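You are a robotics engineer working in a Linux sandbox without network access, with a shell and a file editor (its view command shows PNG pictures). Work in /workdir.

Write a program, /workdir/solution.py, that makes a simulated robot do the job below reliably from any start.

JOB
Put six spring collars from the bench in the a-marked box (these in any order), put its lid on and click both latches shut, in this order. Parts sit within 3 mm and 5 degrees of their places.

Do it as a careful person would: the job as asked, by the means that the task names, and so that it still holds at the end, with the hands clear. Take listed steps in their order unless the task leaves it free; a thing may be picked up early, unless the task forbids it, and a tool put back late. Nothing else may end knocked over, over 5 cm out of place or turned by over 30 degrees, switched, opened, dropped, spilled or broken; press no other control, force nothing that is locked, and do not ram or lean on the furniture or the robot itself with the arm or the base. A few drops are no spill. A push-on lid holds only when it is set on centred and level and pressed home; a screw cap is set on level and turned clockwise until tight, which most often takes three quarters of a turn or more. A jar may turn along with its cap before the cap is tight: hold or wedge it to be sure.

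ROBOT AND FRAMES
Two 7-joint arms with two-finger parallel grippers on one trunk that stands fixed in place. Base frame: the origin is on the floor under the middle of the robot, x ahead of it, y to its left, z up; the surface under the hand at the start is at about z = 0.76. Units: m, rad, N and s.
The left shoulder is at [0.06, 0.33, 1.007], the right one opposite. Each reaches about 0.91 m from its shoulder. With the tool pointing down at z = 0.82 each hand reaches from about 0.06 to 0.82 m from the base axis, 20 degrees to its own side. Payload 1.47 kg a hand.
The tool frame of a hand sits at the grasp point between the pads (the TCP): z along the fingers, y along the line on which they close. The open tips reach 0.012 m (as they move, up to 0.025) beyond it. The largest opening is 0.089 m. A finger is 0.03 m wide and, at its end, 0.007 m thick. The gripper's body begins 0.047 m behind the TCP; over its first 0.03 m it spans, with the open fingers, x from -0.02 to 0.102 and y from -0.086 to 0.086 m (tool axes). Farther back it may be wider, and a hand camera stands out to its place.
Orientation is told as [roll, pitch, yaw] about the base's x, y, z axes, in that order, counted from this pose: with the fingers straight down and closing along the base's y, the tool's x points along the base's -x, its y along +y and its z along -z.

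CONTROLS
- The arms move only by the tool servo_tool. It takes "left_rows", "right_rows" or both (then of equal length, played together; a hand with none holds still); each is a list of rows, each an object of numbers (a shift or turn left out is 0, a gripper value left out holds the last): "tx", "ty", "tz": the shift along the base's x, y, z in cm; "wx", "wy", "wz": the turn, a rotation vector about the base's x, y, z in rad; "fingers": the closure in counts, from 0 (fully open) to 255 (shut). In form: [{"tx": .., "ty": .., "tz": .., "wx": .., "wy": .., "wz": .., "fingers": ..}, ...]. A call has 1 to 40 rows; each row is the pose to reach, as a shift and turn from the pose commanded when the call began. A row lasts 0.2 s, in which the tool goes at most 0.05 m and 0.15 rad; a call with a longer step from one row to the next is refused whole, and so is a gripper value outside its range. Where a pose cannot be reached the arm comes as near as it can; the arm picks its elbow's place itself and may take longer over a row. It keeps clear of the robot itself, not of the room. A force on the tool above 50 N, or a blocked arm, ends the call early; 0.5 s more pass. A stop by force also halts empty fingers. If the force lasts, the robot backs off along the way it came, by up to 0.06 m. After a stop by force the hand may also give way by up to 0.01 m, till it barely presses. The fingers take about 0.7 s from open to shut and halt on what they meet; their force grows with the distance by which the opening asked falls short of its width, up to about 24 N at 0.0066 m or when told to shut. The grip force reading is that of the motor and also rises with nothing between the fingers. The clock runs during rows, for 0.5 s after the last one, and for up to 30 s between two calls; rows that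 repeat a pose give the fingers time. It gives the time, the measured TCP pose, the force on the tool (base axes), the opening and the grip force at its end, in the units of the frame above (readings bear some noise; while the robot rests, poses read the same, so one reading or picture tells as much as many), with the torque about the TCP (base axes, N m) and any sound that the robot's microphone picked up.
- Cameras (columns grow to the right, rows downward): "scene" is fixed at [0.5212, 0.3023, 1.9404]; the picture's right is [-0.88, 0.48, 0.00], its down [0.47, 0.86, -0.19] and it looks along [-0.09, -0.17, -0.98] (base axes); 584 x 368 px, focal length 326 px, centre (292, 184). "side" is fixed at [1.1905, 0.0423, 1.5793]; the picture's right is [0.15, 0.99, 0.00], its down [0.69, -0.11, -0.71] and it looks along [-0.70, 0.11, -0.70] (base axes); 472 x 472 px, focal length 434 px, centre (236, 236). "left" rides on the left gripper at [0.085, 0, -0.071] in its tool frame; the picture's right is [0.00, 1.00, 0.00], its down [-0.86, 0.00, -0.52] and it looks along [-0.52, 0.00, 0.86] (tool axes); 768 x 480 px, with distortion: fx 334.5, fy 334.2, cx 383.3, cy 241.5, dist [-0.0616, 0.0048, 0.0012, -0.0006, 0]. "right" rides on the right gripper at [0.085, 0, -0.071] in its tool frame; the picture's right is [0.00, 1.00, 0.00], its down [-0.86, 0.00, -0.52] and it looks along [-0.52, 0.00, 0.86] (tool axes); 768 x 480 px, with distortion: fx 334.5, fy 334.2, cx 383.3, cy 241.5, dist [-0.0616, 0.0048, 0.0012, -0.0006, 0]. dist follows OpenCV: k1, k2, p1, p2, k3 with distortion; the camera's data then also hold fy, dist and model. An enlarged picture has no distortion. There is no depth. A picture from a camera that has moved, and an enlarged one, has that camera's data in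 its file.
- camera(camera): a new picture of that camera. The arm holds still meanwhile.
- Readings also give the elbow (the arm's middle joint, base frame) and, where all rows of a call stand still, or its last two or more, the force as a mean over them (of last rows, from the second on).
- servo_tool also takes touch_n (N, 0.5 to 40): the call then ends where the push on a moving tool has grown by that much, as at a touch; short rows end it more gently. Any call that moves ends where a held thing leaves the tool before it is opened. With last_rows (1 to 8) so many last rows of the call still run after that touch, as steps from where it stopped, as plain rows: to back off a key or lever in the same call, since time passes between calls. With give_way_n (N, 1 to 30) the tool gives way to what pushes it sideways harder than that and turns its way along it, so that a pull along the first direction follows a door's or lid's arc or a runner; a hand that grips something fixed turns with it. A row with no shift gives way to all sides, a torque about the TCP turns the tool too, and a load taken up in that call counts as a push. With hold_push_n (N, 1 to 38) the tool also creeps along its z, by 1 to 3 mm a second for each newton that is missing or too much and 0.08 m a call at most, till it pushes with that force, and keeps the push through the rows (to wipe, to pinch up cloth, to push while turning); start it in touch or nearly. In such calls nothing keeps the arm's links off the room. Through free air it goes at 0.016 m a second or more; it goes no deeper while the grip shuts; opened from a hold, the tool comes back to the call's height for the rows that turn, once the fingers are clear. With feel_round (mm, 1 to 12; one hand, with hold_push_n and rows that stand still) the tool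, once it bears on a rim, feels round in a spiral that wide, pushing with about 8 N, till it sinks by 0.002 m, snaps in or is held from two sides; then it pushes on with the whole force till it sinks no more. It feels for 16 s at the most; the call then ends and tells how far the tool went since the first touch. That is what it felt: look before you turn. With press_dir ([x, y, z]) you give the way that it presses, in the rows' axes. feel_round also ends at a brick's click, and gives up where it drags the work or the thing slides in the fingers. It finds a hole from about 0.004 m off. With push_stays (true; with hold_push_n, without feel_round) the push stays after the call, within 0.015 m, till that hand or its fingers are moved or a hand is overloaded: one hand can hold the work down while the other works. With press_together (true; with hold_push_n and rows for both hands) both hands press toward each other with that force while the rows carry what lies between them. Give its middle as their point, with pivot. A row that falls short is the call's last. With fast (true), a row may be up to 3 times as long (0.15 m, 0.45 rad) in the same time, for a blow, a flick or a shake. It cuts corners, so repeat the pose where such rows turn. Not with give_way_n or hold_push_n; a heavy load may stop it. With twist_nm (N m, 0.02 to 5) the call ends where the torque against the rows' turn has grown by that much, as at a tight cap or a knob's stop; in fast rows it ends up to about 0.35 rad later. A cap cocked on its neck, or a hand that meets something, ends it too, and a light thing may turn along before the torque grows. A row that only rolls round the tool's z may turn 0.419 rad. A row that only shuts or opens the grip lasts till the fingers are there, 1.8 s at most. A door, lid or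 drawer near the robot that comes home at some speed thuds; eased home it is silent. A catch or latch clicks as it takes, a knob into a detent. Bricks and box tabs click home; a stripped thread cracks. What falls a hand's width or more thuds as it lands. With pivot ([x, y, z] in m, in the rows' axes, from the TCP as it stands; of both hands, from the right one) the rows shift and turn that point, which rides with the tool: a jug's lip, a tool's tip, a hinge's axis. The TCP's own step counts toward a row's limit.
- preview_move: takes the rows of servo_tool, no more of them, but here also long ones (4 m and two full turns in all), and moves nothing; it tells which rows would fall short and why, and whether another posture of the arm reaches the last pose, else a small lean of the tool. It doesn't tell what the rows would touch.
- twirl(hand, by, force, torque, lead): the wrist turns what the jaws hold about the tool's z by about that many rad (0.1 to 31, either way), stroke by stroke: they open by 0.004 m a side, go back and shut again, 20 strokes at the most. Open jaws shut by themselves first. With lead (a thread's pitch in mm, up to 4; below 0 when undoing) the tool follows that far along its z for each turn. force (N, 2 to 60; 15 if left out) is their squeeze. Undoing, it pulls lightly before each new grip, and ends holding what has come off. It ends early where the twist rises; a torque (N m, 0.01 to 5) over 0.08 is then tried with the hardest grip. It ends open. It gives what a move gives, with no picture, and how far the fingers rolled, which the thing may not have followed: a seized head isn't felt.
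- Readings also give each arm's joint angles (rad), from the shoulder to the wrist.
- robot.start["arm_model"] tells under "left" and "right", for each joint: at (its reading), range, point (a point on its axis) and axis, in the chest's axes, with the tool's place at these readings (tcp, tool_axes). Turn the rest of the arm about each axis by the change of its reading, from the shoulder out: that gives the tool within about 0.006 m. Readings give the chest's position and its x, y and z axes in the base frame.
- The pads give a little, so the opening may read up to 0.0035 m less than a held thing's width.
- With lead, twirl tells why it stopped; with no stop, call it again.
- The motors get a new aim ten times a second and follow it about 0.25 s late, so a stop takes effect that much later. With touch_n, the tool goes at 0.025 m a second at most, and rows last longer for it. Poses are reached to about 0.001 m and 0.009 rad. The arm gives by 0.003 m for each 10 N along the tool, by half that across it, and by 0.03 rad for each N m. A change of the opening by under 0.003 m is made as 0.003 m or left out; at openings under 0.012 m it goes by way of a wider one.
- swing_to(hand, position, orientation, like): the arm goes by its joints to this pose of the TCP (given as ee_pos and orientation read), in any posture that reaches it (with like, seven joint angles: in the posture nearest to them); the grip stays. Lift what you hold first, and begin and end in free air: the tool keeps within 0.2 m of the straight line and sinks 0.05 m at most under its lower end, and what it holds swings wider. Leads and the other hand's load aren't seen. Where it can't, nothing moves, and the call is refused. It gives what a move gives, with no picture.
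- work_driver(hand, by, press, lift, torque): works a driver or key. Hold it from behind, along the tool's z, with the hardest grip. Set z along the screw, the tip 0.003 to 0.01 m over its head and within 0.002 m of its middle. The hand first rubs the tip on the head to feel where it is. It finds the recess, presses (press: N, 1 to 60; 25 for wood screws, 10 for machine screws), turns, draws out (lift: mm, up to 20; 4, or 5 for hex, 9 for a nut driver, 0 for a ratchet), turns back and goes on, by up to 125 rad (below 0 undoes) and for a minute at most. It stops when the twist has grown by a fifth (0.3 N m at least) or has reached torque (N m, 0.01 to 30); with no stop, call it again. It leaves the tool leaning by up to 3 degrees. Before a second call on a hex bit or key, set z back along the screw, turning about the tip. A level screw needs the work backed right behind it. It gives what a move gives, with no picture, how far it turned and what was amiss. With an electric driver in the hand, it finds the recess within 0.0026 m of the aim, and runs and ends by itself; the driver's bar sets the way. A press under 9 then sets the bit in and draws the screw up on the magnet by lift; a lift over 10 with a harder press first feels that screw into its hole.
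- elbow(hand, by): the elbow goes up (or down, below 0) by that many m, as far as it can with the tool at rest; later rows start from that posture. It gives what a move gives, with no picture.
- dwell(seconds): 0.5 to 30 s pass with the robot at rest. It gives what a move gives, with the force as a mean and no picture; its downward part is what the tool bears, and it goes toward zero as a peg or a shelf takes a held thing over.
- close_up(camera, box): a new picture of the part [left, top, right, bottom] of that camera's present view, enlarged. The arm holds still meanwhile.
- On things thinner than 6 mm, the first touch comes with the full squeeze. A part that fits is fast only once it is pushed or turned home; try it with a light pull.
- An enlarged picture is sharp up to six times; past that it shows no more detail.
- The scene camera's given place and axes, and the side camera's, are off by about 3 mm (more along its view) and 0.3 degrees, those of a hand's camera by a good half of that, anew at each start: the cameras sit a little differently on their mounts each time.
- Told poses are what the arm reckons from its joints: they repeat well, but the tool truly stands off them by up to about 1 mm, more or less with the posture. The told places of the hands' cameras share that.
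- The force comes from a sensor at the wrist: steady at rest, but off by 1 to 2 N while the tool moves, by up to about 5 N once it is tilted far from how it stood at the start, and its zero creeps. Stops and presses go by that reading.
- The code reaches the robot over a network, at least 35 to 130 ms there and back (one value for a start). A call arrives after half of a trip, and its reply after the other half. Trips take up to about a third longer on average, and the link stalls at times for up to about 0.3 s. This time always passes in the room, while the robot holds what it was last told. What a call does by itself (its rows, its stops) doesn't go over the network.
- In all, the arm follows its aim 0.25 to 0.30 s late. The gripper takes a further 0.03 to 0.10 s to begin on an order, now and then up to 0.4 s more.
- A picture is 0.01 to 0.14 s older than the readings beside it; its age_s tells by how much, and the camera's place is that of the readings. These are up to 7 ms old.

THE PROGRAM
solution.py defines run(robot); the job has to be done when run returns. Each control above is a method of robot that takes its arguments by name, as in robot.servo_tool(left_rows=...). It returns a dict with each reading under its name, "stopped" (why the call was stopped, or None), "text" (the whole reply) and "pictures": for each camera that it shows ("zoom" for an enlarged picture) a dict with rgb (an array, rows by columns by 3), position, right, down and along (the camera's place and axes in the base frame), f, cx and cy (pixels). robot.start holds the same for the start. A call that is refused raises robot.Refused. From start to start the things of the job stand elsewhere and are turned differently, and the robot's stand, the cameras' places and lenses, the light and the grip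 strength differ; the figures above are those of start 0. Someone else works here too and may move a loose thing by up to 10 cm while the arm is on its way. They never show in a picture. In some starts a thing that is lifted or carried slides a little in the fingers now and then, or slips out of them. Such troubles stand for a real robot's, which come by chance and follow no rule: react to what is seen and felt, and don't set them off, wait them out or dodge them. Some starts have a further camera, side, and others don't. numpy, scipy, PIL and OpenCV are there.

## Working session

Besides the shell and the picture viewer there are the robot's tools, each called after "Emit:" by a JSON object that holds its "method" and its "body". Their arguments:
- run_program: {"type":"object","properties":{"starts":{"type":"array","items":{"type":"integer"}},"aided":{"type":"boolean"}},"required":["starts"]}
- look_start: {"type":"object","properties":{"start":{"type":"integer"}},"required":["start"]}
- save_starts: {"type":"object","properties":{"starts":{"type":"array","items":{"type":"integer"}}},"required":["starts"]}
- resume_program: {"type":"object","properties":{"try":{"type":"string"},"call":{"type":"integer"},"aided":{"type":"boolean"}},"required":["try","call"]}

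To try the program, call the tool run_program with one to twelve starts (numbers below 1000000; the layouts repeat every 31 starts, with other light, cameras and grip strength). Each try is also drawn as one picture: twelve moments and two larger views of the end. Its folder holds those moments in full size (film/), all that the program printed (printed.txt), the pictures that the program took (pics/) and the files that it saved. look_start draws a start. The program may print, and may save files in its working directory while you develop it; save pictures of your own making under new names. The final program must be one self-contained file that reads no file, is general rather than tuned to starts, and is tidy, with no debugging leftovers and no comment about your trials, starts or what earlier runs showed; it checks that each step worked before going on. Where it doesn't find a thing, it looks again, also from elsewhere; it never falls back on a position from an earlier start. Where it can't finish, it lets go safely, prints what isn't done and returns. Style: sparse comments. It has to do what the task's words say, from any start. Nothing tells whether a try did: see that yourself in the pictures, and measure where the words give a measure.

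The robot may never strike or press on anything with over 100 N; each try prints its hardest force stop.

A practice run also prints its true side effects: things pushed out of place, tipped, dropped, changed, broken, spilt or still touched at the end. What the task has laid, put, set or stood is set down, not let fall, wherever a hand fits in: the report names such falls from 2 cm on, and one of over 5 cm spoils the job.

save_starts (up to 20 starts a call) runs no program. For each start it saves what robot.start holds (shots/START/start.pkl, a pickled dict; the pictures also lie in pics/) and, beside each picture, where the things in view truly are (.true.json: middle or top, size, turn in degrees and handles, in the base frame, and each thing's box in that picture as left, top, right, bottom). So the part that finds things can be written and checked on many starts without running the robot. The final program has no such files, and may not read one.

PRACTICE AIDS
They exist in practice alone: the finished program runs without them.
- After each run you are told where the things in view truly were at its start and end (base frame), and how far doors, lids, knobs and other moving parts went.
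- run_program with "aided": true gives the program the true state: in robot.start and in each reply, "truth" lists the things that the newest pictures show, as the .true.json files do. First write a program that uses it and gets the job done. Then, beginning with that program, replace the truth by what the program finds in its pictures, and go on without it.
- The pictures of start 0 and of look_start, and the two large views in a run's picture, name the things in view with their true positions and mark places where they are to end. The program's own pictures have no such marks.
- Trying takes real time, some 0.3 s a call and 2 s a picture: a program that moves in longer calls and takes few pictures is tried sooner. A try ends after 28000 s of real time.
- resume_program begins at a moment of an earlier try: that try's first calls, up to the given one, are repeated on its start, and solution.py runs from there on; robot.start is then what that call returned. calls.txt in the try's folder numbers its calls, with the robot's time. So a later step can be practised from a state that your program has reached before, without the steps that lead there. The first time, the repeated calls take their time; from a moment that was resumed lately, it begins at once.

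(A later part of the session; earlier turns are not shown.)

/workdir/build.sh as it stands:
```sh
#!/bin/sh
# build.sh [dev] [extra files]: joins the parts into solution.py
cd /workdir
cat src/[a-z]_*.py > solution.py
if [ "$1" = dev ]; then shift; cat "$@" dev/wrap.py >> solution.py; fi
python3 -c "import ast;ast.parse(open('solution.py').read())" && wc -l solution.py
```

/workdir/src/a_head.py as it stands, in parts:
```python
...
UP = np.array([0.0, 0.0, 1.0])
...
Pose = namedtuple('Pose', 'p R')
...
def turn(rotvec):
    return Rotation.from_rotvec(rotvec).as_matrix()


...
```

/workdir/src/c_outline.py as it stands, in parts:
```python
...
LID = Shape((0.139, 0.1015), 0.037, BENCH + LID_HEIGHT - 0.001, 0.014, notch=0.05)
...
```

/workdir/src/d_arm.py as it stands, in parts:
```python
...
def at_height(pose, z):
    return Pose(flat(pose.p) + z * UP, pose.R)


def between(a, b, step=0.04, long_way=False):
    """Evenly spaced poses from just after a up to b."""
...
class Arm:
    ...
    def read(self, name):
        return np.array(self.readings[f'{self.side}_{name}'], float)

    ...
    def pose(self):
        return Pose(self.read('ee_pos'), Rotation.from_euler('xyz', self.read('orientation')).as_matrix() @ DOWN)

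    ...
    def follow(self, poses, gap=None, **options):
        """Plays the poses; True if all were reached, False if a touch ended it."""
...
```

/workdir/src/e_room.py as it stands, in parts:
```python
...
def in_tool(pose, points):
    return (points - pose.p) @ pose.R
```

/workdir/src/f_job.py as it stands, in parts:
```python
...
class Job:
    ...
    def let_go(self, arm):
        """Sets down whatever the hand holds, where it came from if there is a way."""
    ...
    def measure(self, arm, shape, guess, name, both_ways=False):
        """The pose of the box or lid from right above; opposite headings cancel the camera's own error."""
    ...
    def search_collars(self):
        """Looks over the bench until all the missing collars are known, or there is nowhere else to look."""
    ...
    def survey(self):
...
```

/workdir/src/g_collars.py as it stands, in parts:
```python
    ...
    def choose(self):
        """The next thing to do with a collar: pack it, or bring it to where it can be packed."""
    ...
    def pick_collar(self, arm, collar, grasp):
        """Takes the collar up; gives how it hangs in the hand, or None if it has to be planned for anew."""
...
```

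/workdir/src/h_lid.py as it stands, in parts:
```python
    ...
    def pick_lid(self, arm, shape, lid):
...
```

Emit:
{"method": "run_program", "body": {"starts": [0,2,5,13], "aided": true}}

```text
start 0: the program ran to its end; ended at 63 s after 45 calls; force stops 0; side effects: none; picture: runs/016_start0/film.png
truly, at the start (base frame, m): spring collar middle [0.412, -0.054, 0.771], turned -7.0 degrees; A-marked box top [0.504, 0.268, 0.763], turned -149.0 degrees; spring collar middle [0.557, -0.04, 0.771], turned 0.0 degrees; spring collar middle [0.41, 0.04, 0.771], turned 0.0 degrees; spring collar middle [0.613, -0.191, 0.771], turned -7.0 degrees; spring collar middle [0.69, 0.028, 0.771], turned -92.0 degrees; spring collar middle [0.441, -0.172, 0.771], turned -12.0 degrees; A-marked box middle [0.504, 0.268, 0.848], turned -149.0 degrees; A-marked box lid middle [0.511, 0.579, 0.768], turned -166.0 degrees; A-marked box rear latch middle [0.384, 0.195, 0.911], turned to 165.0 degrees (shut 0.0, open 165.0); grey latch tongue middle [0.376, 0.19, 0.904], turned to 0.0 degrees (shut 0.0, open 20.0); collar grip middle [0.391, -0.066, 0.775], turned to -0.0 degrees (shut 0.0, open 40.0); collar grip middle [0.39, 0.026, 0.775], turned to -0.0 degrees (shut 0.0, open 40.0); A-marked box front latch middle [0.625, 0.34, 0.911], turned to 165.0 degrees (shut 0.0, open 165.0); collar grip middle [0.419, -0.181, 0.775], turned to -0.0 degrees (shut 0.0, open 40.0); grey latch tongue middle [0.633, 0.345, 0.904], turned to 0.0 degrees (shut 0.0, open 20.0)
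truly, at the end (base frame, m): spring collar middle [0.412, -0.054, 0.771], turned -7.0 degrees; A-marked box top [0.504, 0.268, 0.763], turned -149.0 degrees; spring collar middle [0.557, -0.04, 0.771], turned 0.0 degrees; spring collar middle [0.41, 0.04, 0.771], turned 0.0 degrees; spring collar middle [0.613, -0.191, 0.771], turned -7.0 degrees; spring collar middle [0.69, 0.028, 0.771], turned -92.0 degrees; spring collar middle [0.441, -0.172, 0.771], turned -12.0 degrees; A-marked box middle [0.504, 0.268, 0.848], turned -149.0 degrees; A-marked box lid middle [0.511, 0.579, 0.768], turned -166.0 degrees; A-marked box lid handle middle [0.511, 0.579, 0.771], slid to -0.0 (shut 0.0, open 0.022); grey strap end middle [0.471, 0.569, 0.771], turned to 0.0 degrees (shut 0.0, open 33.0); grey strap end middle [0.55, 0.589, 0.771], turned to 0.0 degrees (shut 0.0, open 33.0); grey latch tongue middle [0.633, 0.345, 0.904], turned to 0.0 degrees (shut 0.0, open 20.0); A-marked box front latch middle [0.625, 0.34, 0.911], turned to 165.0 degrees (shut 0.0, open 165.0); red gym shorts middle [0.452, 0.866, 0.79], its own corners (two of the hem, then the upper outer ends) [[0.408, 0.754, 0.785], [0.381, 0.868, 0.761], [0.528, 0.902, 0.762], [0.428, 0.732, 0.767]], the middle of its top edge [0.575, 0.832, 0.776], 19% lying open; A-marked box rear latch middle [0.384, 0.195, 0.911], turned to 165.0 degrees (shut 0.0, open 165.0)
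truly, parts that move: A-marked box rear latch turns from 0 (shut) to 165 (open) degrees: 165 at the start, 165 to 165 on the way, 165 at the end; grey latch tongue turns from 0 (shut) to 20 (open) degrees: 0 at the start, 0 to 0 on the way, 0 at the end; collar grip turns from 0 (shut) to 40 (open) degrees: -0 at the start, -0 to -0 on the way, -0 at the end; collar grip turns from 0 (shut) to 40 (open) degrees: -0 at the start, -0 to -0 on the way, -0 at the end; A-marked box front latch turns from 0 (shut) to 165 (open) degrees: 165 at the start, 165 to 165 on the way, 165 at the end; collar grip turns from 0 (shut) to 40 (open) degrees: -0 at the start, -0 to -0 on the way, -0 at the end; grey latch tongue turns from 0 (shut) to 20 (open) degrees: 0 at the start, 0 to 0 on the way, 0 at the end; collar grip turns from 0 (shut) to 40 (open) degrees: -0 at the start, -0 to -0 on the way, -0 at the end
| pick g24 (-3 23.0 t1) (-2 23.0 t1) (-3 23.5 t0) (-2 23.5 t1) (-2 22.1 t1) (-2 22.9 t1) (-1 22.2 t0) (-1 22.0 t0) (-1 22.9 t1) (-0 22.3 t0) (-0 21.5 t1)

start 2: the program crashed; ended at 54 s after 41 calls; force stops 0; side effects: none; picture: runs/016_start2/film.png
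truly, at the start (base frame, m): spring collar middle [0.523, -0.066, 0.771], turned -5.0 degrees; A-marked box top [0.697, 0.3, 0.763], turned -74.0 degrees; spring collar middle [0.52, 0.041, 0.771], turned -3.0 degrees; spring collar middle [0.808, -0.006, 0.771], turned -102.0 degrees; spring collar middle [0.67, -0.05, 0.771], turned 0.0 degrees; spring collar middle [0.72, -0.199, 0.771], turned -7.0 degrees; spring collar middle [0.526, -0.19, 0.771], turned 13.0 degrees; A-marked box middle [0.697, 0.3, 0.848], turned -74.0 degrees; A-marked box lid middle [0.584, 0.609, 0.768], turned -2.0 degrees; collar grip middle [0.502, -0.079, 0.775], turned to -0.0 degrees (shut 0.0, open 40.0); collar grip middle [0.5, 0.028, 0.775], turned to -0.0 degrees (shut 0.0, open 40.0); collar grip middle [0.65, -0.064, 0.775], turned to -0.0 degrees (shut 0.0, open 40.0); collar grip middle [0.51, -0.208, 0.775], turned to -0.0 degrees (shut 0.0, open 40.0); grey latch tongue middle [0.74, 0.156, 0.904], turned to 0.0 degrees (shut 0.0, open 20.0); A-marked box rear latch middle [0.737, 0.166, 0.911], turned to 165.0 degrees (shut 0.0, open 165.0); collar grip middle [0.699, -0.211, 0.775], turned to -0.0 degrees (shut 0.0, open 40.0)
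truly, at the end (base frame, m): spring collar middle [0.523, -0.066, 0.771], turned -5.0 degrees; A-marked box top [0.697, 0.3, 0.763], turned -74.0 degrees; spring collar middle [0.52, 0.041, 0.771], turned -3.0 degrees; spring collar middle [0.808, -0.006, 0.771], turned -102.0 degrees; spring collar middle [0.67, -0.05, 0.771], turned 0.0 degrees; spring collar middle [0.72, -0.199, 0.771], turned -7.0 degrees; spring collar middle [0.526, -0.19, 0.771], turned 13.0 degrees; A-marked box middle [0.697, 0.3, 0.848], turned -74.0 degrees; A-marked box lid middle [0.591, 0.641, 0.769], turned 12.0 degrees; A-marked box lid handle middle [0.591, 0.641, 0.772], slid to -0.0 (shut 0.0, open 0.022); grey strap end middle [0.552, 0.633, 0.772], turned to 0.0 degrees (shut 0.0, open 33.0); grey strap end middle [0.631, 0.649, 0.772], turned to 0.0 degrees (shut 0.0, open 33.0); grey latch tongue middle [0.655, 0.445, 0.904], turned to 0.0 degrees (shut 0.0, open 20.0); A-marked box front latch middle [0.657, 0.435, 0.911], turned to 165.0 degrees (shut 0.0, open 165.0); red gym shorts middle [0.552, 0.866, 0.79], its own corners (two of the hem, then the upper outer ends) [[0.508, 0.753, 0.784], [0.481, 0.868, 0.761], [0.628, 0.902, 0.762], [0.527, 0.733, 0.762]], the middle of its top edge [0.675, 0.832, 0.776], 19% lying open; kitchen scale middle [0.79, 1.02, 0.769], turned -87.0 degrees
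truly, parts that move: collar grip turns from 0 (shut) to 40 (open) degrees: -0 at the start, -0 to -0 on the way, -0 at the end; collar grip turns from 0 (shut) to 40 (open) degrees: -0 at the start, -0 to -0 on the way, -0 at the end; collar grip turns from 0 (shut) to 40 (open) degrees: -0 at the start, -0 to -0 on the way, -0 at the end; collar grip turns from 0 (shut) to 40 (open) degrees: -0 at the start, -0 to -0 on the way, -0 at the end; grey latch tongue turns from 0 (shut) to 20 (open) degrees: 0 at the start, 0 to 0 on the way, 0 at the end; A-marked box rear latch turns from 0 (shut) to 165 (open) degrees: 165 at the start, 165 to 165 on the way, 165 at the end; collar grip turns from 0 (shut) to 40 (open) degrees: -0 at the start, -0 to -0 on the way, -0 at the end; A-marked box front latch turns from 0 (shut) to 165 (open) degrees: 165 at the start, 165 to 165 on the way, 165 at the end
Traceback (most recent call last):
  File "solution.py", line 1159, in run
    try: _run(spy)
         ~~~~^^^^^
  File "solution.py", line 1088, in run
    start = job.pick_lid(arm, LID, job.lid)
  File "solution.py", line 1040, in pick_lid
    arm.move(shifted(start, 0.05 * UP), 0.01)
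    ~~~~~~~~^^^^^^^^^^^^^^^^^^^^^^^^^^^^^^^^^
  File "solution.py", line 526, in move
    return self.follow(between(self.pose, pose, step), **options)
           ~~~~~~~~~~~^^^^^^^^^^^^^^^^^^^^^^^^^^^^^^^^^^^^^^^^^^^
  File "solution.py", line 518, in follow
    reply = self.servo(self.rows(part, gap), **options)
  File "solution.py", line 501, in servo
    raise Slipped(f'the {name} slipped from the fingers')
<run_path>.Slipped: the lid slipped from the fingers

start 5: the program crashed; ended at 29 s after 22 calls; force stops 0; side effects: box lid handle is still touched; picture: runs/016_start5/film.png
truly, at the start (base frame, m): spring collar middle [0.858, -0.044, 0.771], turned -69.0 degrees; A-marked box top [0.7, 0.24, 0.763], turned 109.0 degrees; spring collar middle [0.545, -0.227, 0.771], turned 14.0 degrees; spring collar middle [0.761, -0.227, 0.771], turned -15.0 degrees; spring collar middle [0.558, -0.106, 0.771], turned -13.0 degrees; spring collar middle [0.572, -0.004, 0.771], turned 4.0 degrees; spring collar middle [0.715, -0.111, 0.771], turned -4.0 degrees; A-marked box middle [0.7, 0.24, 0.848], turned 109.0 degrees; A-marked box lid middle [0.657, 0.565, 0.768], turned 4.0 degrees; A-marked box rear latch middle [0.655, 0.373, 0.911], turned to 165.0 degrees (shut 0.0, open 165.0); collar grip middle [0.536, -0.115, 0.775], turned to -0.0 degrees (shut 0.0, open 40.0); grey latch tongue middle [0.652, 0.382, 0.904], turned to 0.0 degrees (shut 0.0, open 20.0); collar grip middle [0.53, -0.245, 0.775], turned to -0.0 degrees (shut 0.0, open 40.0); collar grip middle [0.554, -0.02, 0.775], turned to -0.0 degrees (shut 0.0, open 40.0); A-marked box front latch middle [0.745, 0.107, 0.911], turned to 165.0 degrees (shut 0.0, open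 165.0); grey latch tongue middle [0.748, 0.097, 0.904], turned to 0.0 degrees (shut 0.0, open 20.0)
truly, at the end (base frame, m): spring collar middle [0.858, -0.044, 0.771], turned -69.0 degrees; A-marked box top [0.7, 0.24, 0.763], turned 109.0 degrees; spring collar middle [0.545, -0.227, 0.771], turned 14.0 degrees; spring collar middle [0.761, -0.227, 0.771], turned -15.0 degrees; spring collar middle [0.558, -0.106, 0.771], turned -13.0 degrees; spring collar middle [0.572, -0.004, 0.771], turned 4.0 degrees; spring collar middle [0.715, -0.111, 0.771], turned -4.0 degrees; A-marked box middle [0.7, 0.24, 0.848], turned 109.0 degrees; A-marked box lid middle [0.674, 0.624, 0.968], turned 32.0 degrees; A-marked box lid handle middle [0.674, 0.624, 0.98], slid to 0.0083 (shut 0.0, open 0.022); grey strap end middle [0.708, 0.646, 0.976], turned to 12.6 degrees (shut 0.0, open 33.0); grey strap end middle [0.64, 0.603, 0.975], turned to 12.6 degrees (shut 0.0, open 33.0); grey latch tongue middle [0.652, 0.382, 0.904], turned to 0.0 degrees (shut 0.0, open 20.0); A-marked box rear latch middle [0.655, 0.373, 0.911], turned to 165.0 degrees (shut 0.0, open 165.0); red gym shorts middle [0.602, 0.816, 0.79], its own corners (two of the hem, then the upper outer ends) [[0.558, 0.704, 0.785], [0.531, 0.818, 0.761], [0.678, 0.852, 0.762], [0.578, 0.682, 0.767]], the middle of its top edge [0.725, 0.782, 0.776], 19% lying open; kitchen scale middle [0.84, 0.97, 0.769], turned -87.0 degrees
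truly, parts that move: A-marked box rear latch turns from 0 (shut) to 165 (open) degrees: 165 at the start, 165 to 165 on the way, 165 at the end; collar grip turns from 0 (shut) to 40 (open) degrees: -0 at the start, -0 to -0 on the way, -0 at the end; grey latch tongue turns from 0 (shut) to 20 (open) degrees: 0 at the start, 0 to 0 on the way, 0 at the end; collar grip turns from 0 (shut) to 40 (open) degrees: -0 at the start, -0 to -0 on the way, -0 at the end; collar grip turns from 0 (shut) to 40 (open) degrees: -0 at the start, -0 to -0 on the way, -0 at the end; A-marked box front latch turns from 0 (shut) to 165 (open) degrees: 165 at the start, 165 to 165 on the way, 165 at the end; grey latch tongue turns from 0 (shut) to 20 (open) degrees: 0 at the start, 0 to 0 on the way, 0 at the end; A-marked box lid handle slides from 0 (shut) to 22 (open) mm: -0 at the start, -0 to 8.9 on the way, 8.3 at the end
Traceback (most recent call last):
  File "solution.py", line 1159, in run
    try: _run(spy)
         ~~~~^^^^^
  File "solution.py", line 1096, in run
    arm.follow(poses[::-1] + [low]); out.append(rel(job, arm))
    ~~~~~~~~~~^^^^^^^^^^^^^^^^^^^^^
  File "solution.py", line 522, in follow
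    raise Hitch(f'the {self.side} hand was held up on its way')
<run_path>.Hitch: the left hand was held up on its way

start 13: the program ran to its end; ended at 59 s after 43 calls; force stops 0; side effects: none; picture: runs/016_start13/film.png
truly, at the start (base frame, m): spring collar middle [0.504, -0.368, 0.771], turned 4.0 degrees; A-marked box top [0.595, 0.048, 0.763], turned -87.0 degrees; spring collar middle [0.781, -0.395, 0.771], turned 1.0 degrees; spring collar middle [0.653, -0.269, 0.771], turned -3.0 degrees; spring collar middle [0.823, -0.15, 0.771], turned -62.0 degrees; spring collar middle [0.49, -0.256, 0.771], turned -6.0 degrees; spring collar middle [0.532, -0.159, 0.771], turned 0.0 degrees; A-marked box middle [0.595, 0.048, 0.848], turned -87.0 degrees; A-marked box lid middle [0.592, 0.36, 0.768], turned 2.0 degrees; A-marked box front latch middle [0.587, 0.188, 0.911], turned to 165.0 degrees (shut 0.0, open 165.0); grey latch tongue middle [0.587, 0.198, 0.904], turned to 0.0 degrees (shut 0.0, open 20.0); A-marked box rear latch middle [0.603, -0.093, 0.911], turned to 165.0 degrees (shut 0.0, open 165.0); grey latch tongue middle [0.603, -0.102, 0.904], turned to 0.0 degrees (shut 0.0, open 20.0); collar grip middle [0.469, -0.268, 0.775], turned to -0.0 degrees (shut 0.0, open 40.0); collar grip middle [0.512, -0.173, 0.775], turned to -0.0 degrees (shut 0.0, open 40.0)
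truly, at the end (base frame, m): spring collar middle [0.504, -0.368, 0.771], turned 4.0 degrees; A-marked box top [0.595, 0.048, 0.763], turned -87.0 degrees; spring collar middle [0.781, -0.395, 0.771], turned 1.0 degrees; spring collar middle [0.653, -0.269, 0.771], turned -3.0 degrees; spring collar middle [0.823, -0.15, 0.771], turned -62.0 degrees; spring collar middle [0.49, -0.256, 0.771], turned -6.0 degrees; spring collar middle [0.532, -0.159, 0.771], turned 0.0 degrees; A-marked box middle [0.595, 0.048, 0.848], turned -87.0 degrees; A-marked box lid middle [0.591, 0.361, 0.768], turned 3.0 degrees; A-marked box lid handle middle [0.591, 0.361, 0.771], slid to -0.0 (shut 0.0, open 0.022); grey strap end middle [0.551, 0.359, 0.771], turned to 0.0 degrees (shut 0.0, open 33.0); grey strap end middle [0.632, 0.363, 0.771], turned to 0.0 degrees (shut 0.0, open 33.0); grey latch tongue middle [0.587, 0.198, 0.904], turned to 0.0 degrees (shut 0.0, open 20.0); A-marked box front latch middle [0.587, 0.188, 0.911], turned to 165.0 degrees (shut 0.0, open 165.0); red gym shorts middle [0.552, 0.666, 0.79], its own corners (two of the hem, then the upper outer ends) [[0.508, 0.554, 0.785], [0.481, 0.668, 0.761], [0.628, 0.702, 0.762], [0.528, 0.532, 0.767]], the middle of its top edge [0.675, 0.632, 0.776], 19% lying open
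truly, parts that move: A-marked box front latch turns from 0 (shut) to 165 (open) degrees: 165 at the start, 165 to 165 on the way, 165 at the end; grey latch tongue turns from 0 (shut) to 20 (open) degrees: 0 at the start, 0 to 0 on the way, 0 at the end; A-marked box rear latch turns from 0 (shut) to 165 (open) degrees: 165 at the start, 165 to 165 on the way, 165 at the end; grey latch tongue turns from 0 (shut) to 20 (open) degrees: 0 at the start, 0 to 0 on the way, 0 at the end; collar grip turns from 0 (shut) to 40 (open) degrees: -0 at the start, -0 to -0 on the way, -0 at the end; collar grip turns from 0 (shut) to 40 (open) degrees: -0 at the start, -0 to -0 on the way, -0 at the end; grey strap end turns from 0 (shut) to 33 (open) degrees: -0 at the start, -0 to -0 on the way, -0 at the end; A-marked box lid handle slides from 0 (shut) to 22 (open) mm: -0 at the start, -0 to 9 on the way, -0 at the end
| pick g28 (0 20.5 t1) (-0 20.8 t1) (0 21.1 t1) (-0 20.4 t0) (-0 21.8 t1) (1 20.5 t1) (1 21.5 t1) (1 20.7 t0) (1 20.9 t1) (1 20.9 t1) (1 21.0 t0)
```

```bash
cd /workdir && grep -v "picture\|rel left" runs/016_start2/log.txt | tail -32 | cut -c1-300; echo; tail -4 runs/016_start5/log.txt | cut -c1-500; grep -n "pick_lid" runs/016_start0/log.txt | cut -c1-200;  grep -n "pick_lid" runs/016_start13/log.txt | cut -c1-200
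```

```text
start [('C', 0.523, -0.066, 0.771, -5.0, 0), ('C', 0.52, 0.041, 0.771, -3.0, 0), ('C', 0.808, -0.006, 0.771, -102.0, 0), ('C', 0.67, -0.05, 0.771, 0.0, 0), ('C', 0.72, -0.199, 0.771, -7.0, 0), ('C', 0.526, -0.19, 0.771, 13.0, 0), ('BOX', 0.697, 0.3, 0.848, -74.0, 0), ('LID', 0.584, 0.609, 0.768, -2.
2 6.2 go<park<use r 16 [0.2995, -0.5607, 1.15] F [-0.2, 0.6, 0.3] gap 0.0889 q -0.5 -0.5 -0.2 1.9 -0.1 1.7 -1.9 ez 1.29   
      truth ('front', 165.0)
6 11.5 go<look_down<measure l 16 [0.593, 0.6551, 0.8789] F [-1.1, -0.4, 0.0] gap 0.0889 q -0.5 1.2 -0.8 0.6 1.0 1.9 -2.5 ez 1.09   
9 15.4 go<pick_lid l 14 [0.5858, 0.611, 0.8374] F [0.0, -0.1, -0.2] gap 0.0315 q 0.4 1.0 -1.2 1.6 1.0 1.3 -1.1 ez 1.14   
11 16.6 pick_lid l 1 [0.5854, 0.6107, 0.8029] F [-0.3, -0.1, 0.3] gap 0.0315 q 0.4 1.1 -1.2 1.6 1.1 1.2 -1.1 ez 1.13   
12 17.5 pick_lid l 1 [0.5851, 0.6114, 0.8031] F [-0.4, -0.2, 0.2] gap 0.0315 q 0.4 1.1 -1.2 1.6 1.1 1.2 -1.1 ez 1.13   
13 20.0 touch<pick_lid l 16 [0.5855, 0.611, 0.7963] F [-0.7, -0.8, 0.6] gap 0.0315 q 0.4 1.1 -1.2 1.6 1.1 1.2 -1.1 ez 1.12 TOUCH  
14 22.3 press<pick_lid l 5 [0.5857, 0.6122, 0.7923] F [-1.0, -0.8, 5.4] gap 0.0308 q 0.3 1.1 -1.2 1.6 1.1 1.2 -1.1 ez 1.12   
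      truth ('LID', 0.585, 0.611, 0.768, -2.0, 0)
15 24.0 grip<pick_lid l 1 [0.5858, 0.6114, 0.7928] F [-0.4, -0.8, 6.0] gap 0.0269 q 0.4 1.1 -1.2 1.6 1.1 1.2 -1.1 ez 1.12   
17 26.0 pick_lid l 6 [0.5847, 0.61, 0.8419] F [-0.7, -0.6, -0.9] gap 0.0269 q 0.4 1.0 -1.3 1.6 1.0 1.3 -1.1 ez 1.14   
      truth ('LID', 0.583, 0.61, 0.808, -2.0, 1)
19 28.5  l 8 [0.6053, 0.6702, 1.0008] F [0.5, -0.6, -0.8] gap 0.0269 q 0.0 1.0 -1.3 1.0 0.9 1.7 -0.5 ez 1.16   
      truth ('LID', 0.604, 0.67, 0.967, 26.0, 1)
21 31.1  l 9 [0.5828, 0.6113, 0.8416] F [-1.0, -0.2, -0.7] gap 0.0269 q 0.4 1.0 -1.3 1.6 1.0 1.3 -1.1 ez 1.14   
      truth ('LID', 0.582, 0.611, 0.809, -2.0, 1)
23 33.4  l 8 [0.6003, 0.6544, 1.0004] F [-0.2, 0.0, 0.5] gap 0.0 q 0.1 1.0 -1.3 1.1 0.9 1.7 -0.6 ez 1.16 STOP stopped in row 8 (left hand): the held thing left the tool; the commanded pose is now the measured one ['heard: thud'] 
      truth ('LID', 0.595, 0.641, 0.768, 12.0, 0)
24 35.0  r 0 [0.3, -0.56, 1.1499] F [0.1, -0.1, 0.4] gap 0.0889 q -0.5 -0.5 -0.2 1.9 -0.1 1.7 -1.9 ez 1.29   
25 36.8 raise_elbow<go<look_down<measure l 0 [0.6002, 0.655, 1.0004] F [-0.5, -0.5, -0.1] gap 0.0 q -0.3 0.6 -0.3 1.1 0.2 1.5 -0.3 ez 1.22   
27 39.0 go<look_down<measure l 6 [0.5498, 0.6021, 0.8806] F [-0.2, -0.3, 0.1] gap 0.0 q -0.4 0.2 -0.1 2.3 0.8 0.2 -0.9 ez 1.28   
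30 40.9 go<look_down<measure l 3 [0.5552, 0.6406, 0.88] F [-0.8, -0.5, 0.6] gap 0.0 q -0.5 0.3 -0.1 2.1 0.8 0.4 -1.3 ez 1.27   
33 43.1 go<pick_lid l 6 [0.5922, 0.6408, 0.8355] F [-1.0, -0.5, -0.3] gap 0.0308 q -0.3 0.7 -0.3 1.5 0.2 1.0 -0.5 ez 1.21   
35 45.0 pick_lid l 1 [0.5931, 0.6416, 0.8039] F [-0.2, -0.3, -0.1] gap 0.0308 q -0.3 0.7 -0.3 1.6 0.3 0.9 -0.5 ez 1.20   
36 46.7 pick_lid l 1 [0.5916, 0.6412, 0.8026] F [-0.6, -0.3, 0.0] gap 0.0308 q -0.3 0.7 -0.3 1.6 0.3 0.9 -0.5 ez 1.20   
37 49.3 touch<pick_lid l 16 [0.592, 0.6407, 0.7955] F [-0.2, -0.4, 0.3] gap 0.0308 q -0.3 0.7 -0.3 1.6 0.3 0.9 -0.5 ez 1.20 TOUCH  
38 51.0 press<pick_lid l 5 [0.593, 0.6418, 0.7926] F [-0.8, -1.1, 8.5] gap 0.0311 q -0.3 0.7 -0.3 1.6 0.3 0.9 -0.5 ez 1.19   
39 52.1 grip<pick_lid l 1 [0.5933, 0.6404, 0.7925] F [-2.1, -3.9, 10.9] gap 0.0269 q -0.3 0.7 -0.3 1.6 0.3 0.9 -0.5 ez 1.20   
41 54.2 pick_lid l 6 [0.5902, 0.6413, 0.8381] F [-0.6, 0.1, -0.3] gap 0.0 q -0.3 0.7 -0.3 1.5 0.2 1.0 -0.5 ez 1.21 STOP stopped in row 6 (left hand): the held thing left the tool; the commanded pose is now the measured one  
      truth ('LID', 0.591, 0.641, 0.769, 12.0, 0)

20 28.2  l 9 [0.6729, 0.6259, 1.0003] F [0.4, 0.2, -2.1] gap 0.0268 q -0.3 1.1 -1.0 0.4 0.9 1.8 -0.0 ez 1.11   
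      truth ('LID', 0.674, 0.625, 0.967, 32.0, 1)
21 28.2 rel left
22 29.2  l 10 [0.6734, 0.6252, 1.0015] F [0.0, -0.2, -1.2] gap 0.0268 q -0.3 1.1 -1.0 0.4 0.9 1.8 -0.0 ez 1.11  ['left hand out of reach, approached as far as the arm can: row 1 (row 1: the arm is stretched; short by 0.004 m and 0.035 rad)'] 
8:10 16.9 go<pick_lid l 18 [0.5113, 0.5794, 0.8351] F [-0.1, 0.2, -0.4] gap 0.0308 q 0.6 0.9 -1.3 2.0 0.9 1.1 -0.9 ez 1.19   
9:11 16.9 picture<pick_lid left
10:12 18.0 pick_lid l 1 [0.5109, 0.5798, 0.8034] F [-0.3, -0.1, -0.1] gap 0.0308 q 0.6 0.9 -1.2 2.0 1.0 1.1 -0.9 ez 1.18   
11:13 18.9 pick_lid l 1 [0.5121, 0.5787, 0.8026] F [-0.2, 0.1, -0.4] gap 0.0308 q 0.6 0.9 -1.2 2.0 1.0 1.1 -0.9 ez 1.18   
12:14 21.3 touch<pick_lid l 16 [0.5122, 0.5789, 0.7968] F [-0.7, 0.8, -0.2] gap 0.0308 q 0.6 0.9 -1.2 2.0 1.0 1.1 -0.9 ez 1.18 TOUCH  
13:15 23.0 press<pick_lid l 5 [0.5133, 0.5793, 0.7936] F [-1.8, -0.4, 9.3] gap 0.0312 q 0.5 0.9 -1.2 2.0 1.0 1.0 -0.9 ez 1.17   
14:16 24.3 grip<pick_lid l 1 [0.5133, 0.5796, 0.7943] F [-1.5, -2.3, 10.6] gap 0.0268 q 0.5 0.9 -1.2 2.0 1.0 1.0 -0.9 ez 1.18   
15:17 24.3 picture<pick_lid left
16:18 26.3 pick_lid l 6 [0.511, 0.5787, 0.841] F [-0.1, 0.3, -1.4] gap 0.0268 q 0.6 0.8 -1.3 2.0 0.9 1.1 -0.9 ez 1.19   
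7:9 15.4 go<pick_lid l 19 [0.5895, 0.3619, 0.8359] F [0.1, 0.1, 0.0] gap 0.0307 q 0.6 0.5 -0.7 2.0 0.4 0.9 -0.3 ez 1.25   
8:10 15.4 picture<pick_lid left
9:11 16.4 pick_lid l 1 [0.5898, 0.3624, 0.8032] F [-0.3, 0.0, 0.1] gap 0.0307 q 0.5 0.5 -0.6 2.0 0.4 0.8 -0.3 ez 1.24   
10:12 17.3 pick_lid l 1 [0.5898, 0.3617, 0.8022] F [-0.1, 0.1, 0.0] gap 0.0307 q 0.5 0.5 -0.6 2.0 0.4 0.8 -0.3 ez 1.24   
11:13 19.9 touch<pick_lid l 15 [0.5898, 0.3614, 0.7952] F [0.0, -0.6, 0.3] gap 0.0307 q 0.5 0.5 -0.6 2.0 0.4 0.8 -0.3 ez 1.24 TOUCH  
12:14 21.5 press<pick_lid l 5 [0.5913, 0.3622, 0.7921] F [-0.7, -0.4, 8.7] gap 0.0312 q 0.5 0.5 -0.6 2.0 0.5 0.8 -0.3 ez 1.24   
13:15 22.7 grip<pick_lid l 1 [0.5914, 0.3606, 0.7923] F [-2.3, -2.0, 9.5] gap 0.0269 q 0.5 0.5 -0.6 2.0 0.5 0.8 -0.3 ez 1.24   
14:16 22.7 picture<pick_lid left
15:17 24.7 pick_lid l 6 [0.588, 0.3628, 0.8395] F [-0.1, -0.1, -1.0] gap 0.0269 q 0.6 0.4 -0.7 1.9 0.4 0.9 -0.3 ez 1.25   
```

```bash
cd /workdir && cat > dev/r_x2.py <<'E'
def rel(job, arm, name):
    rep = job.robot.camera(camera=arm.side)
    ts = [t for t in rep['truth'] if t['name'].endswith(name)]
    t = min(ts, key=lambda t: np.linalg.norm(t['centre'] - arm.pose.p))
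    q = 1000 * in_tool(arm.pose, np.array(t['centre']))
    return '%.0f,%.0f' % (q[0], q[2])
def shuttle(job, arm, name, out, dy):
    out.append('| ' + name + ' g%.0f' % arm.read('grip_force')); out.append(rel(job, arm, name))
    low = arm.pose; high = at_height(low, 0.93)
    far = Pose(high.p + [-0.06, dy, 0], turn(UP * 0.2) @ high.R)
    poses = between(low, high) + between(high, far)
    for k in range(4):
        arm.follow(poses + poses[::-1] + [low] + poses + poses[::-1] + [low]); out.append(rel(job, arm, name))
    job.let_go(arm)
def run(robot):
    job = Job(robot); arm = job.left
    job.survey()
    out = []
    for n in range(2):
        try:
            job.lid = job.measure(arm, LID, job.lid, 'lid')
            job.pick_lid(arm, LID, job.lid)
            shuttle(job, arm, 'lid handle', out, 0.03)
            break
        except Hitch as e:
            out.append('SLIP' if isinstance(e, Slipped) else str(e)); job.let_go(arm)
    try:
        if not job.room.collars: job.search_collars()
        job.places = [c.at for c in job.room.collars]
        for k in range(3):
            action, arm, collar, grasp, _ = job.choose()
            if job.pick_collar(arm, collar, grasp) is not None: break
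        shuttle(job, arm, 'spring collar', out, -0.02)
    except Hitch as e:
        out.append('SLIP' if isinstance(e, Slipped) else str(e))
    print(' '.join(map(str, out)))
E
./build.sh dev dev/r_x2.py
```

```text
1168 solution.py
```

Emit:
{"method": "run_program", "body": {"starts": [2,33,64,3,4], "aided": true}}

```text
start 2: the program ran to its end; ended at 111 s after 68 calls; force stops 0; side effects: none; picture: runs/017_start2/film.png
truly, at the start (base frame, m): spring collar middle [0.523, -0.066, 0.771], turned -5.0 degrees; A-marked box top [0.697, 0.3, 0.763], turned -74.0 degrees; spring collar middle [0.52, 0.041, 0.771], turned -3.0 degrees; spring collar middle [0.808, -0.006, 0.771], turned -102.0 degrees; spring collar middle [0.67, -0.05, 0.771], turned 0.0 degrees; spring collar middle [0.72, -0.199, 0.771], turned -7.0 degrees; spring collar middle [0.526, -0.19, 0.771], turned 13.0 degrees; A-marked box middle [0.697, 0.3, 0.848], turned -74.0 degrees; A-marked box lid middle [0.584, 0.609, 0.768], turned -2.0 degrees; collar grip middle [0.502, -0.079, 0.775], turned to -0.0 degrees (shut 0.0, open 40.0); collar grip middle [0.5, 0.028, 0.775], turned to -0.0 degrees (shut 0.0, open 40.0); collar grip middle [0.65, -0.064, 0.775], turned to -0.0 degrees (shut 0.0, open 40.0); collar grip middle [0.51, -0.208, 0.775], turned to -0.0 degrees (shut 0.0, open 40.0); grey latch tongue middle [0.74, 0.156, 0.904], turned to 0.0 degrees (shut 0.0, open 20.0); A-marked box rear latch middle [0.737, 0.166, 0.911], turned to 165.0 degrees (shut 0.0, open 165.0); collar grip middle [0.699, -0.211, 0.775], turned to -0.0 degrees (shut 0.0, open 40.0)
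truly, at the end (base frame, m): spring collar middle [0.518, 0.04, 0.771], turned -4.0 degrees; A-marked box top [0.697, 0.3, 0.763], turned -74.0 degrees; spring collar middle [0.526, -0.19, 0.771], turned 13.0 degrees; spring collar middle [0.808, -0.006, 0.771], turned -102.0 degrees; spring collar middle [0.67, -0.05, 0.771], turned 0.0 degrees; spring collar middle [0.72, -0.199, 0.771], turned -7.0 degrees; A-marked box middle [0.697, 0.3, 0.848], turned -74.0 degrees; A-marked box lid middle [0.493, 0.66, 0.774], turned 15.0 degrees; spring collar middle [0.523, -0.066, 0.771], turned -5.0 degrees; collar grip middle [0.497, 0.027, 0.775], turned to -0.0 degrees (shut 0.0, open 40.0); collar grip middle [0.502, -0.079, 0.775], turned to -0.0 degrees (shut 0.0, open 40.0); collar grip middle [0.65, -0.064, 0.775], turned to -0.0 degrees (shut 0.0, open 40.0); grey latch tongue middle [0.74, 0.156, 0.904], turned to 0.0 degrees (shut 0.0, open 20.0); collar grip middle [0.51, -0.208, 0.775], turned to -0.0 degrees (shut 0.0, open 40.0); A-marked box rear latch middle [0.737, 0.166, 0.911], turned to 165.0 degrees (shut 0.0, open 165.0); collar grip middle [0.798, 0.016, 0.775], turned to -0.0 degrees (shut 0.0, open 40.0)
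truly, parts that move: collar grip turns from 0 (shut) to 40 (open) degrees: -0 at the start, -0 to -0 on the way, -0 at the end; collar grip turns from 0 (shut) to 40 (open) degrees: -0 at the start, -0 to -0 on the way, -0 at the end; collar grip turns from 0 (shut) to 40 (open) degrees: -0 at the start, -0 to -0 on the way, -0 at the end; collar grip turns from 0 (shut) to 40 (open) degrees: -0 at the start, -0 to -0 on the way, -0 at the end; grey latch tongue turns from 0 (shut) to 20 (open) degrees: 0 at the start, 0 to 0 on the way, 0 at the end; A-marked box rear latch turns from 0 (shut) to 165 (open) degrees: 165 at the start, 165 to 165 on the way, 165 at the end; collar grip turns from 0 (shut) to 40 (open) degrees: -0 at the start, -0 to -0 on the way, -0 at the end; A-marked box front latch turns from 0 (shut) to 165 (open) degrees: 165 at the start, 165 to 165 on the way, 165 at the end
| lid handle g27 -1,21 0,22 -0,21 SLIP | lid handle g28 0,24 -0,24 SLIP | spring collar g28 35,13 35,14 35,14 35,15 35,16

start 33: the program ran to its end; ended at 133 s after 81 calls; force stops 0; side effects: none; picture: runs/017_start33/film.png
truly, at the start (base frame, m): spring collar middle [0.523, -0.066, 0.771], turned -5.0 degrees; A-marked box top [0.697, 0.3, 0.763], turned -74.0 degrees; spring collar middle [0.52, 0.041, 0.771], turned -3.0 degrees; spring collar middle [0.808, -0.006, 0.771], turned -102.0 degrees; spring collar middle [0.67, -0.05, 0.771], turned 0.0 degrees; spring collar middle [0.72, -0.199, 0.771], turned -7.0 degrees; spring collar middle [0.526, -0.19, 0.771], turned 13.0 degrees; A-marked box middle [0.697, 0.3, 0.848], turned -74.0 degrees; A-marked box lid middle [0.584, 0.609, 0.768], turned -2.0 degrees; collar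 grip middle [0.502, -0.079, 0.775], turned to -0.0 degrees (shut 0.0, open 40.0); collar grip middle [0.5, 0.028, 0.775], turned to -0.0 degrees (shut 0.0, open 40.0); collar grip middle [0.51, -0.208, 0.775], turned to -0.0 degrees (shut 0.0, open 40.0); collar grip middle [0.65, -0.064, 0.775], turned to -0.0 degrees (shut 0.0, open 40.0); A-marked box rear latch middle [0.737, 0.166, 0.911], turned to 165.0 degrees (shut 0.0, open 165.0); grey latch tongue middle [0.74, 0.156, 0.904], turned to 0.0 degrees (shut 0.0, open 20.0)
truly, at the end (base frame, m): spring collar middle [0.518, 0.039, 0.771], turned -8.0 degrees; A-marked box top [0.697, 0.3, 0.763], turned -74.0 degrees; spring collar middle [0.526, -0.19, 0.771], turned 13.0 degrees; spring collar middle [0.808, -0.006, 0.771], turned -102.0 degrees; spring collar middle [0.67, -0.05, 0.771], turned 0.0 degrees; spring collar middle [0.72, -0.199, 0.771], turned -7.0 degrees; A-marked box middle [0.697, 0.3, 0.848], turned -74.0 degrees; A-marked box lid middle [0.583, 0.601, 0.768], turned -3.0 degrees; spring collar middle [0.523, -0.066, 0.771], turned -5.0 degrees; collar grip middle [0.497, 0.028, 0.775], turned to -0.0 degrees (shut 0.0, open 40.0); collar grip middle [0.502, -0.079, 0.775], turned to -0.0 degrees (shut 0.0, open 40.0); collar grip middle [0.65, -0.064, 0.775], turned to -0.0 degrees (shut 0.0, open 40.0); grey latch tongue middle [0.74, 0.156, 0.904], turned to 0.0 degrees (shut 0.0, open 20.0); A-marked box rear latch middle [0.737, 0.166, 0.911], turned to 165.0 degrees (shut 0.0, open 165.0); collar grip middle [0.51, -0.208, 0.775], turned to -0.0 degrees (shut 0.0, open 40.0); collar grip middle [0.798, 0.016, 0.775], turned to -0.0 degrees (shut 0.0, open 40.0)
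truly, parts that move: collar grip turns from 0 (shut) to 40 (open) degrees: -0 at the start, -0 to -0 on the way, -0 at the end; collar grip turns from 0 (shut) to 40 (open) degrees: -0 at the start, -0 to -0 on the way, -0 at the end; collar grip turns from 0 (shut) to 40 (open) degrees: -0 at the start, -0 to -0 on the way, -0 at the end; collar grip turns from 0 (shut) to 40 (open) degrees: -0 at the start, -0 to -0 on the way, -0 at the end; A-marked box rear latch turns from 0 (shut) to 165 (open) degrees: 165 at the start, 165 to 165 on the way, 165 at the end; grey latch tongue turns from 0 (shut) to 20 (open) degrees: 0 at the start, 0 to 0 on the way, 0 at the end; A-marked box front latch turns from 0 (shut) to 165 (open) degrees: 165 at the start, 165 to 165 on the way, 165 at the end; grey latch tongue turns from 0 (shut) to 20 (open) degrees: 0 at the start, 0 to 0 on the way, 0 at the end
| lid handle g27 -0,24 0,25 1,24 2,25 2,24 SLIP | lid handle g28 1,22 1,21 1,21 2,22 2,21 | spring collar g28 36,14 35,14 36,15 35,15 35,16

start 64: the program ran to its end; ended at 119 s after 75 calls; force stops 0; side effects: none; picture: runs/017_start64/film.png
truly, at the start (base frame, m): spring collar middle [0.523, -0.066, 0.771], turned -5.0 degrees; A-marked box top [0.697, 0.3, 0.763], turned -74.0 degrees; spring collar middle [0.52, 0.041, 0.771], turned -3.0 degrees; spring collar middle [0.808, -0.006, 0.771], turned -102.0 degrees; spring collar middle [0.67, -0.05, 0.771], turned 0.0 degrees; spring collar middle [0.72, -0.2, 0.771], turned -7.0 degrees; spring collar middle [0.526, -0.19, 0.771], turned 13.0 degrees; A-marked box middle [0.697, 0.3, 0.848], turned -74.0 degrees; A-marked box lid middle [0.585, 0.609, 0.768], turned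 -2.0 degrees; collar grip middle [0.502, -0.079, 0.775], turned to -0.0 degrees (shut 0.0, open 40.0); collar grip middle [0.51, -0.208, 0.775], turned to -0.0 degrees (shut 0.0, open 40.0); A-marked box front latch middle [0.657, 0.435, 0.911], turned to 165.0 degrees (shut 0.0, open 165.0); grey latch tongue middle [0.655, 0.444, 0.904], turned to 0.0 degrees (shut 0.0, open 20.0); collar grip middle [0.5, 0.028, 0.775], turned to -0.0 degrees (shut 0.0, open 40.0); A-marked box rear latch middle [0.737, 0.165, 0.911], turned to 165.0 degrees (shut 0.0, open 165.0); grey latch tongue middle [0.74, 0.156, 0.904], turned to 0.0 degrees (shut 0.0, open 20.0)
truly, at the end (base frame, m): spring collar middle [0.521, 0.041, 0.771], turned -5.0 degrees; A-marked box top [0.697, 0.3, 0.763], turned -74.0 degrees; spring collar middle [0.526, -0.19, 0.771], turned 13.0 degrees; spring collar middle [0.808, -0.006, 0.771], turned -102.0 degrees; spring collar middle [0.67, -0.05, 0.771], turned 0.0 degrees; spring collar middle [0.72, -0.2, 0.771], turned -7.0 degrees; A-marked box middle [0.697, 0.3, 0.848], turned -74.0 degrees; A-marked box lid middle [0.548, 0.631, 0.768], turned 4.0 degrees; spring collar middle [0.523, -0.066, 0.771], turned -5.0 degrees; collar grip middle [0.5, 0.029, 0.775], turned to -0.0 degrees (shut 0.0, open 40.0); collar grip middle [0.502, -0.079, 0.775], turned to -0.0 degrees (shut 0.0, open 40.0); collar grip middle [0.65, -0.064, 0.775], turned to -0.0 degrees (shut 0.0, open 40.0); grey latch tongue middle [0.74, 0.156, 0.904], turned to 0.0 degrees (shut 0.0, open 20.0); A-marked box rear latch middle [0.737, 0.165, 0.911], turned to 165.0 degrees (shut 0.0, open 165.0); collar grip middle [0.51, -0.208, 0.775], turned to -0.0 degrees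 (shut 0.0, open 40.0); collar grip middle [0.798, 0.016, 0.775], turned to -0.0 degrees (shut 0.0, open 40.0)
truly, parts that move: collar grip turns from 0 (shut) to 40 (open) degrees: -0 at the start, -0 to -0 on the way, -0 at the end; collar grip turns from 0 (shut) to 40 (open) degrees: -0 at the start, -0 to -0 on the way, -0 at the end; A-marked box front latch turns from 0 (shut) to 165 (open) degrees: 165 at the start, 165 to 165 on the way, 165 at the end; grey latch tongue turns from 0 (shut) to 20 (open) degrees: 0 at the start, 0 to 0 on the way, 0 at the end; collar grip turns from 0 (shut) to 40 (open) degrees: -0 at the start, -0 to -0 on the way, -0 at the end; A-marked box rear latch turns from 0 (shut) to 165 (open) degrees: 165 at the start, 165 to 165 on the way, 165 at the end; grey latch tongue turns from 0 (shut) to 20 (open) degrees: 0 at the start, 0 to 0 on the way, 0 at the end; collar grip turns from 0 (shut) to 40 (open) degrees: -0 at the start, -0 to -0 on the way, -0 at the end
| lid handle g28 -4,22 SLIP | lid handle g27 -4,22 -3,22 -3,22 -2,22 -2,22 | spring collar g28 33,13 32,14 33,14 33,14 33,14

start 3: the program ran to its end; ended at 89 s after 61 calls; force stops 0; side effects: none; picture: runs/017_start3/film.png
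truly, at the start (base frame, m): spring collar middle [0.423, -0.336, 0.771], turned 15.0 degrees; A-marked box top [0.508, 0.16, 0.763], turned 73.0 degrees; spring collar middle [0.555, -0.187, 0.771], turned 3.0 degrees; spring collar middle [0.388, -0.215, 0.771], turned -5.0 degrees; spring collar middle [0.7, -0.148, 0.771], turned -99.0 degrees; spring collar middle [0.403, -0.111, 0.771], turned 0.0 degrees; spring collar middle [0.651, -0.339, 0.771], turned -16.0 degrees; A-marked box middle [0.508, 0.16, 0.848], turned 73.0 degrees; A-marked box lid middle [0.536, 0.467, 0.768], turned -3.0 degrees; A-marked box front latch middle [0.466, 0.026, 0.911], turned to 165.0 degrees (shut 0.0, open 165.0); grey latch tongue middle [0.463, 0.017, 0.904], turned to 0.0 degrees (shut 0.0, open 20.0); A-marked box rear latch middle [0.549, 0.295, 0.911], turned to 165.0 degrees (shut 0.0, open 165.0); grey latch tongue middle [0.552, 0.304, 0.904], turned to 0.0 degrees (shut 0.0, open 20.0); collar grip middle [0.367, -0.227, 0.775], turned to -0.0 degrees (shut 0.0, open 40.0); collar grip middle [0.383, -0.125, 0.775], turned to -0.0 degrees (shut 0.0, open 40.0); collar grip middle [0.408, -0.355, 0.775], turned to -0.0 degrees (shut 0.0, open 40.0)
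truly, at the end (base frame, m): spring collar middle [0.403, -0.109, 0.771], turned 2.0 degrees; A-marked box top [0.508, 0.16, 0.763], turned 73.0 degrees; spring collar middle [0.555, -0.187, 0.771], turned 3.0 degrees; spring collar middle [0.388, -0.215, 0.771], turned -5.0 degrees; spring collar middle [0.7, -0.148, 0.771], turned -99.0 degrees; spring collar middle [0.423, -0.336, 0.771], turned 15.0 degrees; spring collar middle [0.651, -0.339, 0.771], turned -16.0 degrees; A-marked box middle [0.508, 0.16, 0.848], turned 73.0 degrees; A-marked box lid middle [0.472, 0.502, 0.77], turned 6.0 degrees; collar grip middle [0.384, -0.124, 0.775], turned to -0.0 degrees (shut 0.0, open 40.0); collar grip middle [0.367, -0.227, 0.775], turned to -0.0 degrees (shut 0.0, open 40.0); grey latch tongue middle [0.463, 0.017, 0.904], turned to 0.0 degrees (shut 0.0, open 20.0); A-marked box front latch middle [0.466, 0.026, 0.911], turned to 165.0 degrees (shut 0.0, open 165.0); collar grip middle [0.536, -0.202, 0.775], turned to -0.0 degrees (shut 0.0, open 40.0); collar grip middle [0.408, -0.355, 0.775], turned to -0.0 degrees (shut 0.0, open 40.0); collar grip middle [0.689, -0.127, 0.775], turned to -0.0 degrees (shut 0.0, open 40.0)
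truly, parts that move: A-marked box front latch turns from 0 (shut) to 165 (open) degrees: 165 at the start, 165 to 165 on the way, 165 at the end; grey latch tongue turns from 0 (shut) to 20 (open) degrees: 0 at the start, 0 to 0 on the way, 0 at the end; A-marked box rear latch turns from 0 (shut) to 165 (open) degrees: 165 at the start, 165 to 165 on the way, 165 at the end; grey latch tongue turns from 0 (shut) to 20 (open) degrees: 0 at the start, 0 to 0 on the way, 0 at the end; collar grip turns from 0 (shut) to 40 (open) degrees: -0 at the start, -0 to -0 on the way, -0 at the end; collar grip turns from 0 (shut) to 40 (open) degrees: -0 at the start, -0 to -0 on the way, -0 at the end; collar grip turns from 0 (shut) to 40 (open) degrees: -0 at the start, -0 to -0 on the way, -0 at the end; collar grip turns from 0 (shut) to 40 (open) degrees: -0 at the start, -0 to -0 on the way, -0 at the end
| lid handle g25 -1,21 SLIP SLIP | spring collar g25 34,13 33,14 34,13 34,13 34,14

start 4: the program ran to its end; ended at 118 s after 70 calls; force stops 0; side effects: none; picture: runs/017_start4/film.png
truly, at the start (base frame, m): spring collar middle [0.689, -0.177, 0.771], turned -110.0 degrees; A-marked box top [0.543, 0.105, 0.763], turned -26.0 degrees; spring collar middle [0.65, -0.331, 0.771], turned 6.0 degrees; spring collar middle [0.393, -0.203, 0.771], turned -3.0 degrees; spring collar middle [0.41, -0.11, 0.771], turned 0.0 degrees; spring collar middle [0.539, -0.212, 0.771], turned -2.0 degrees; spring collar middle [0.47, -0.335, 0.771], turned -16.0 degrees; A-marked box middle [0.543, 0.105, 0.848], turned -26.0 degrees; A-marked box lid middle [0.549, 0.443, 0.768], turned 15.0 degrees; A-marked box front latch middle [0.417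, 0.167, 0.911], turned to 165.0 degrees (shut 0.0, open 165.0); grey latch tongue middle [0.408, 0.171, 0.904], turned to 0.0 degrees (shut 0.0, open 20.0); A-marked box rear latch middle [0.669, 0.044, 0.911], turned to 165.0 degrees (shut 0.0, open 165.0); grey latch tongue middle [0.678, 0.039, 0.904], turned to 0.0 degrees (shut 0.0, open 20.0); collar grip middle [0.39, -0.124, 0.775], turned to -0.0 degrees (shut 0.0, open 40.0); collar grip middle [0.373, -0.216, 0.775], turned to -0.0 degrees (shut 0.0, open 40.0); collar grip middle [0.519, -0.225, 0.775], turned to -0.0 degrees (shut 0.0, open 40.0)
truly, at the end (base frame, m): spring collar middle [0.411, -0.109, 0.771], turned 1.0 degrees; A-marked box top [0.543, 0.105, 0.763], turned -26.0 degrees; spring collar middle [0.65, -0.331, 0.771], turned 6.0 degrees; spring collar middle [0.393, -0.203, 0.771], turned -3.0 degrees; spring collar middle [0.47, -0.335, 0.771], turned -16.0 degrees; spring collar middle [0.539, -0.212, 0.771], turned -2.0 degrees; A-marked box middle [0.543, 0.105, 0.848], turned -26.0 degrees; A-marked box lid middle [0.544, 0.446, 0.768], turned 16.0 degrees; spring collar middle [0.689, -0.177, 0.771], turned -110.0 degrees; collar grip middle [0.391, -0.124, 0.775], turned to -0.0 degrees (shut 0.0, open 40.0); collar grip middle [0.373, -0.216, 0.775], turned to -0.0 degrees (shut 0.0, open 40.0); collar grip middle [0.519, -0.225, 0.775], turned to -0.0 degrees (shut 0.0, open 40.0); collar grip middle [0.447, -0.343, 0.775], turned to -0.0 degrees (shut 0.0, open 40.0); A-marked box front latch middle [0.417, 0.167, 0.911], turned to 165.0 degrees (shut 0.0, open 165.0); grey latch tongue middle [0.408, 0.171, 0.904], turned to 0.0 degrees (shut 0.0, open 20.0); collar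 grip middle [0.682, -0.154, 0.775], turned to -0.0 degrees (shut 0.0, open 40.0)
truly, parts that move: A-marked box front latch turns from 0 (shut) to 165 (open) degrees: 165 at the start, 165 to 165 on the way, 165 at the end; grey latch tongue turns from 0 (shut) to 20 (open) degrees: 0 at the start, 0 to 0 on the way, 0 at the end; A-marked box rear latch turns from 0 (shut) to 165 (open) degrees: 165 at the start, 165 to 165 on the way, 165 at the end; grey latch tongue turns from 0 (shut) to 20 (open) degrees: 0 at the start, 0 to 0 on the way, 0 at the end; collar grip turns from 0 (shut) to 40 (open) degrees: -0 at the start, -0 to -0 on the way, -0 at the end; collar grip turns from 0 (shut) to 40 (open) degrees: -0 at the start, -0 to -0 on the way, -0 at the end; collar grip turns from 0 (shut) to 40 (open) degrees: -0 at the start, -0 to -0 on the way, -0 at the end; collar grip turns from 0 (shut) to 40 (open) degrees: -0 at the start, -0 to -0 on the way, -0 at the end
| lid handle g25 -4,22 SLIP | lid handle g24 -2,21 -2,20 -2,17 -2,15 -1,13 | spring collar g24 34,14 33,14 33,14 34,17 34,17
```

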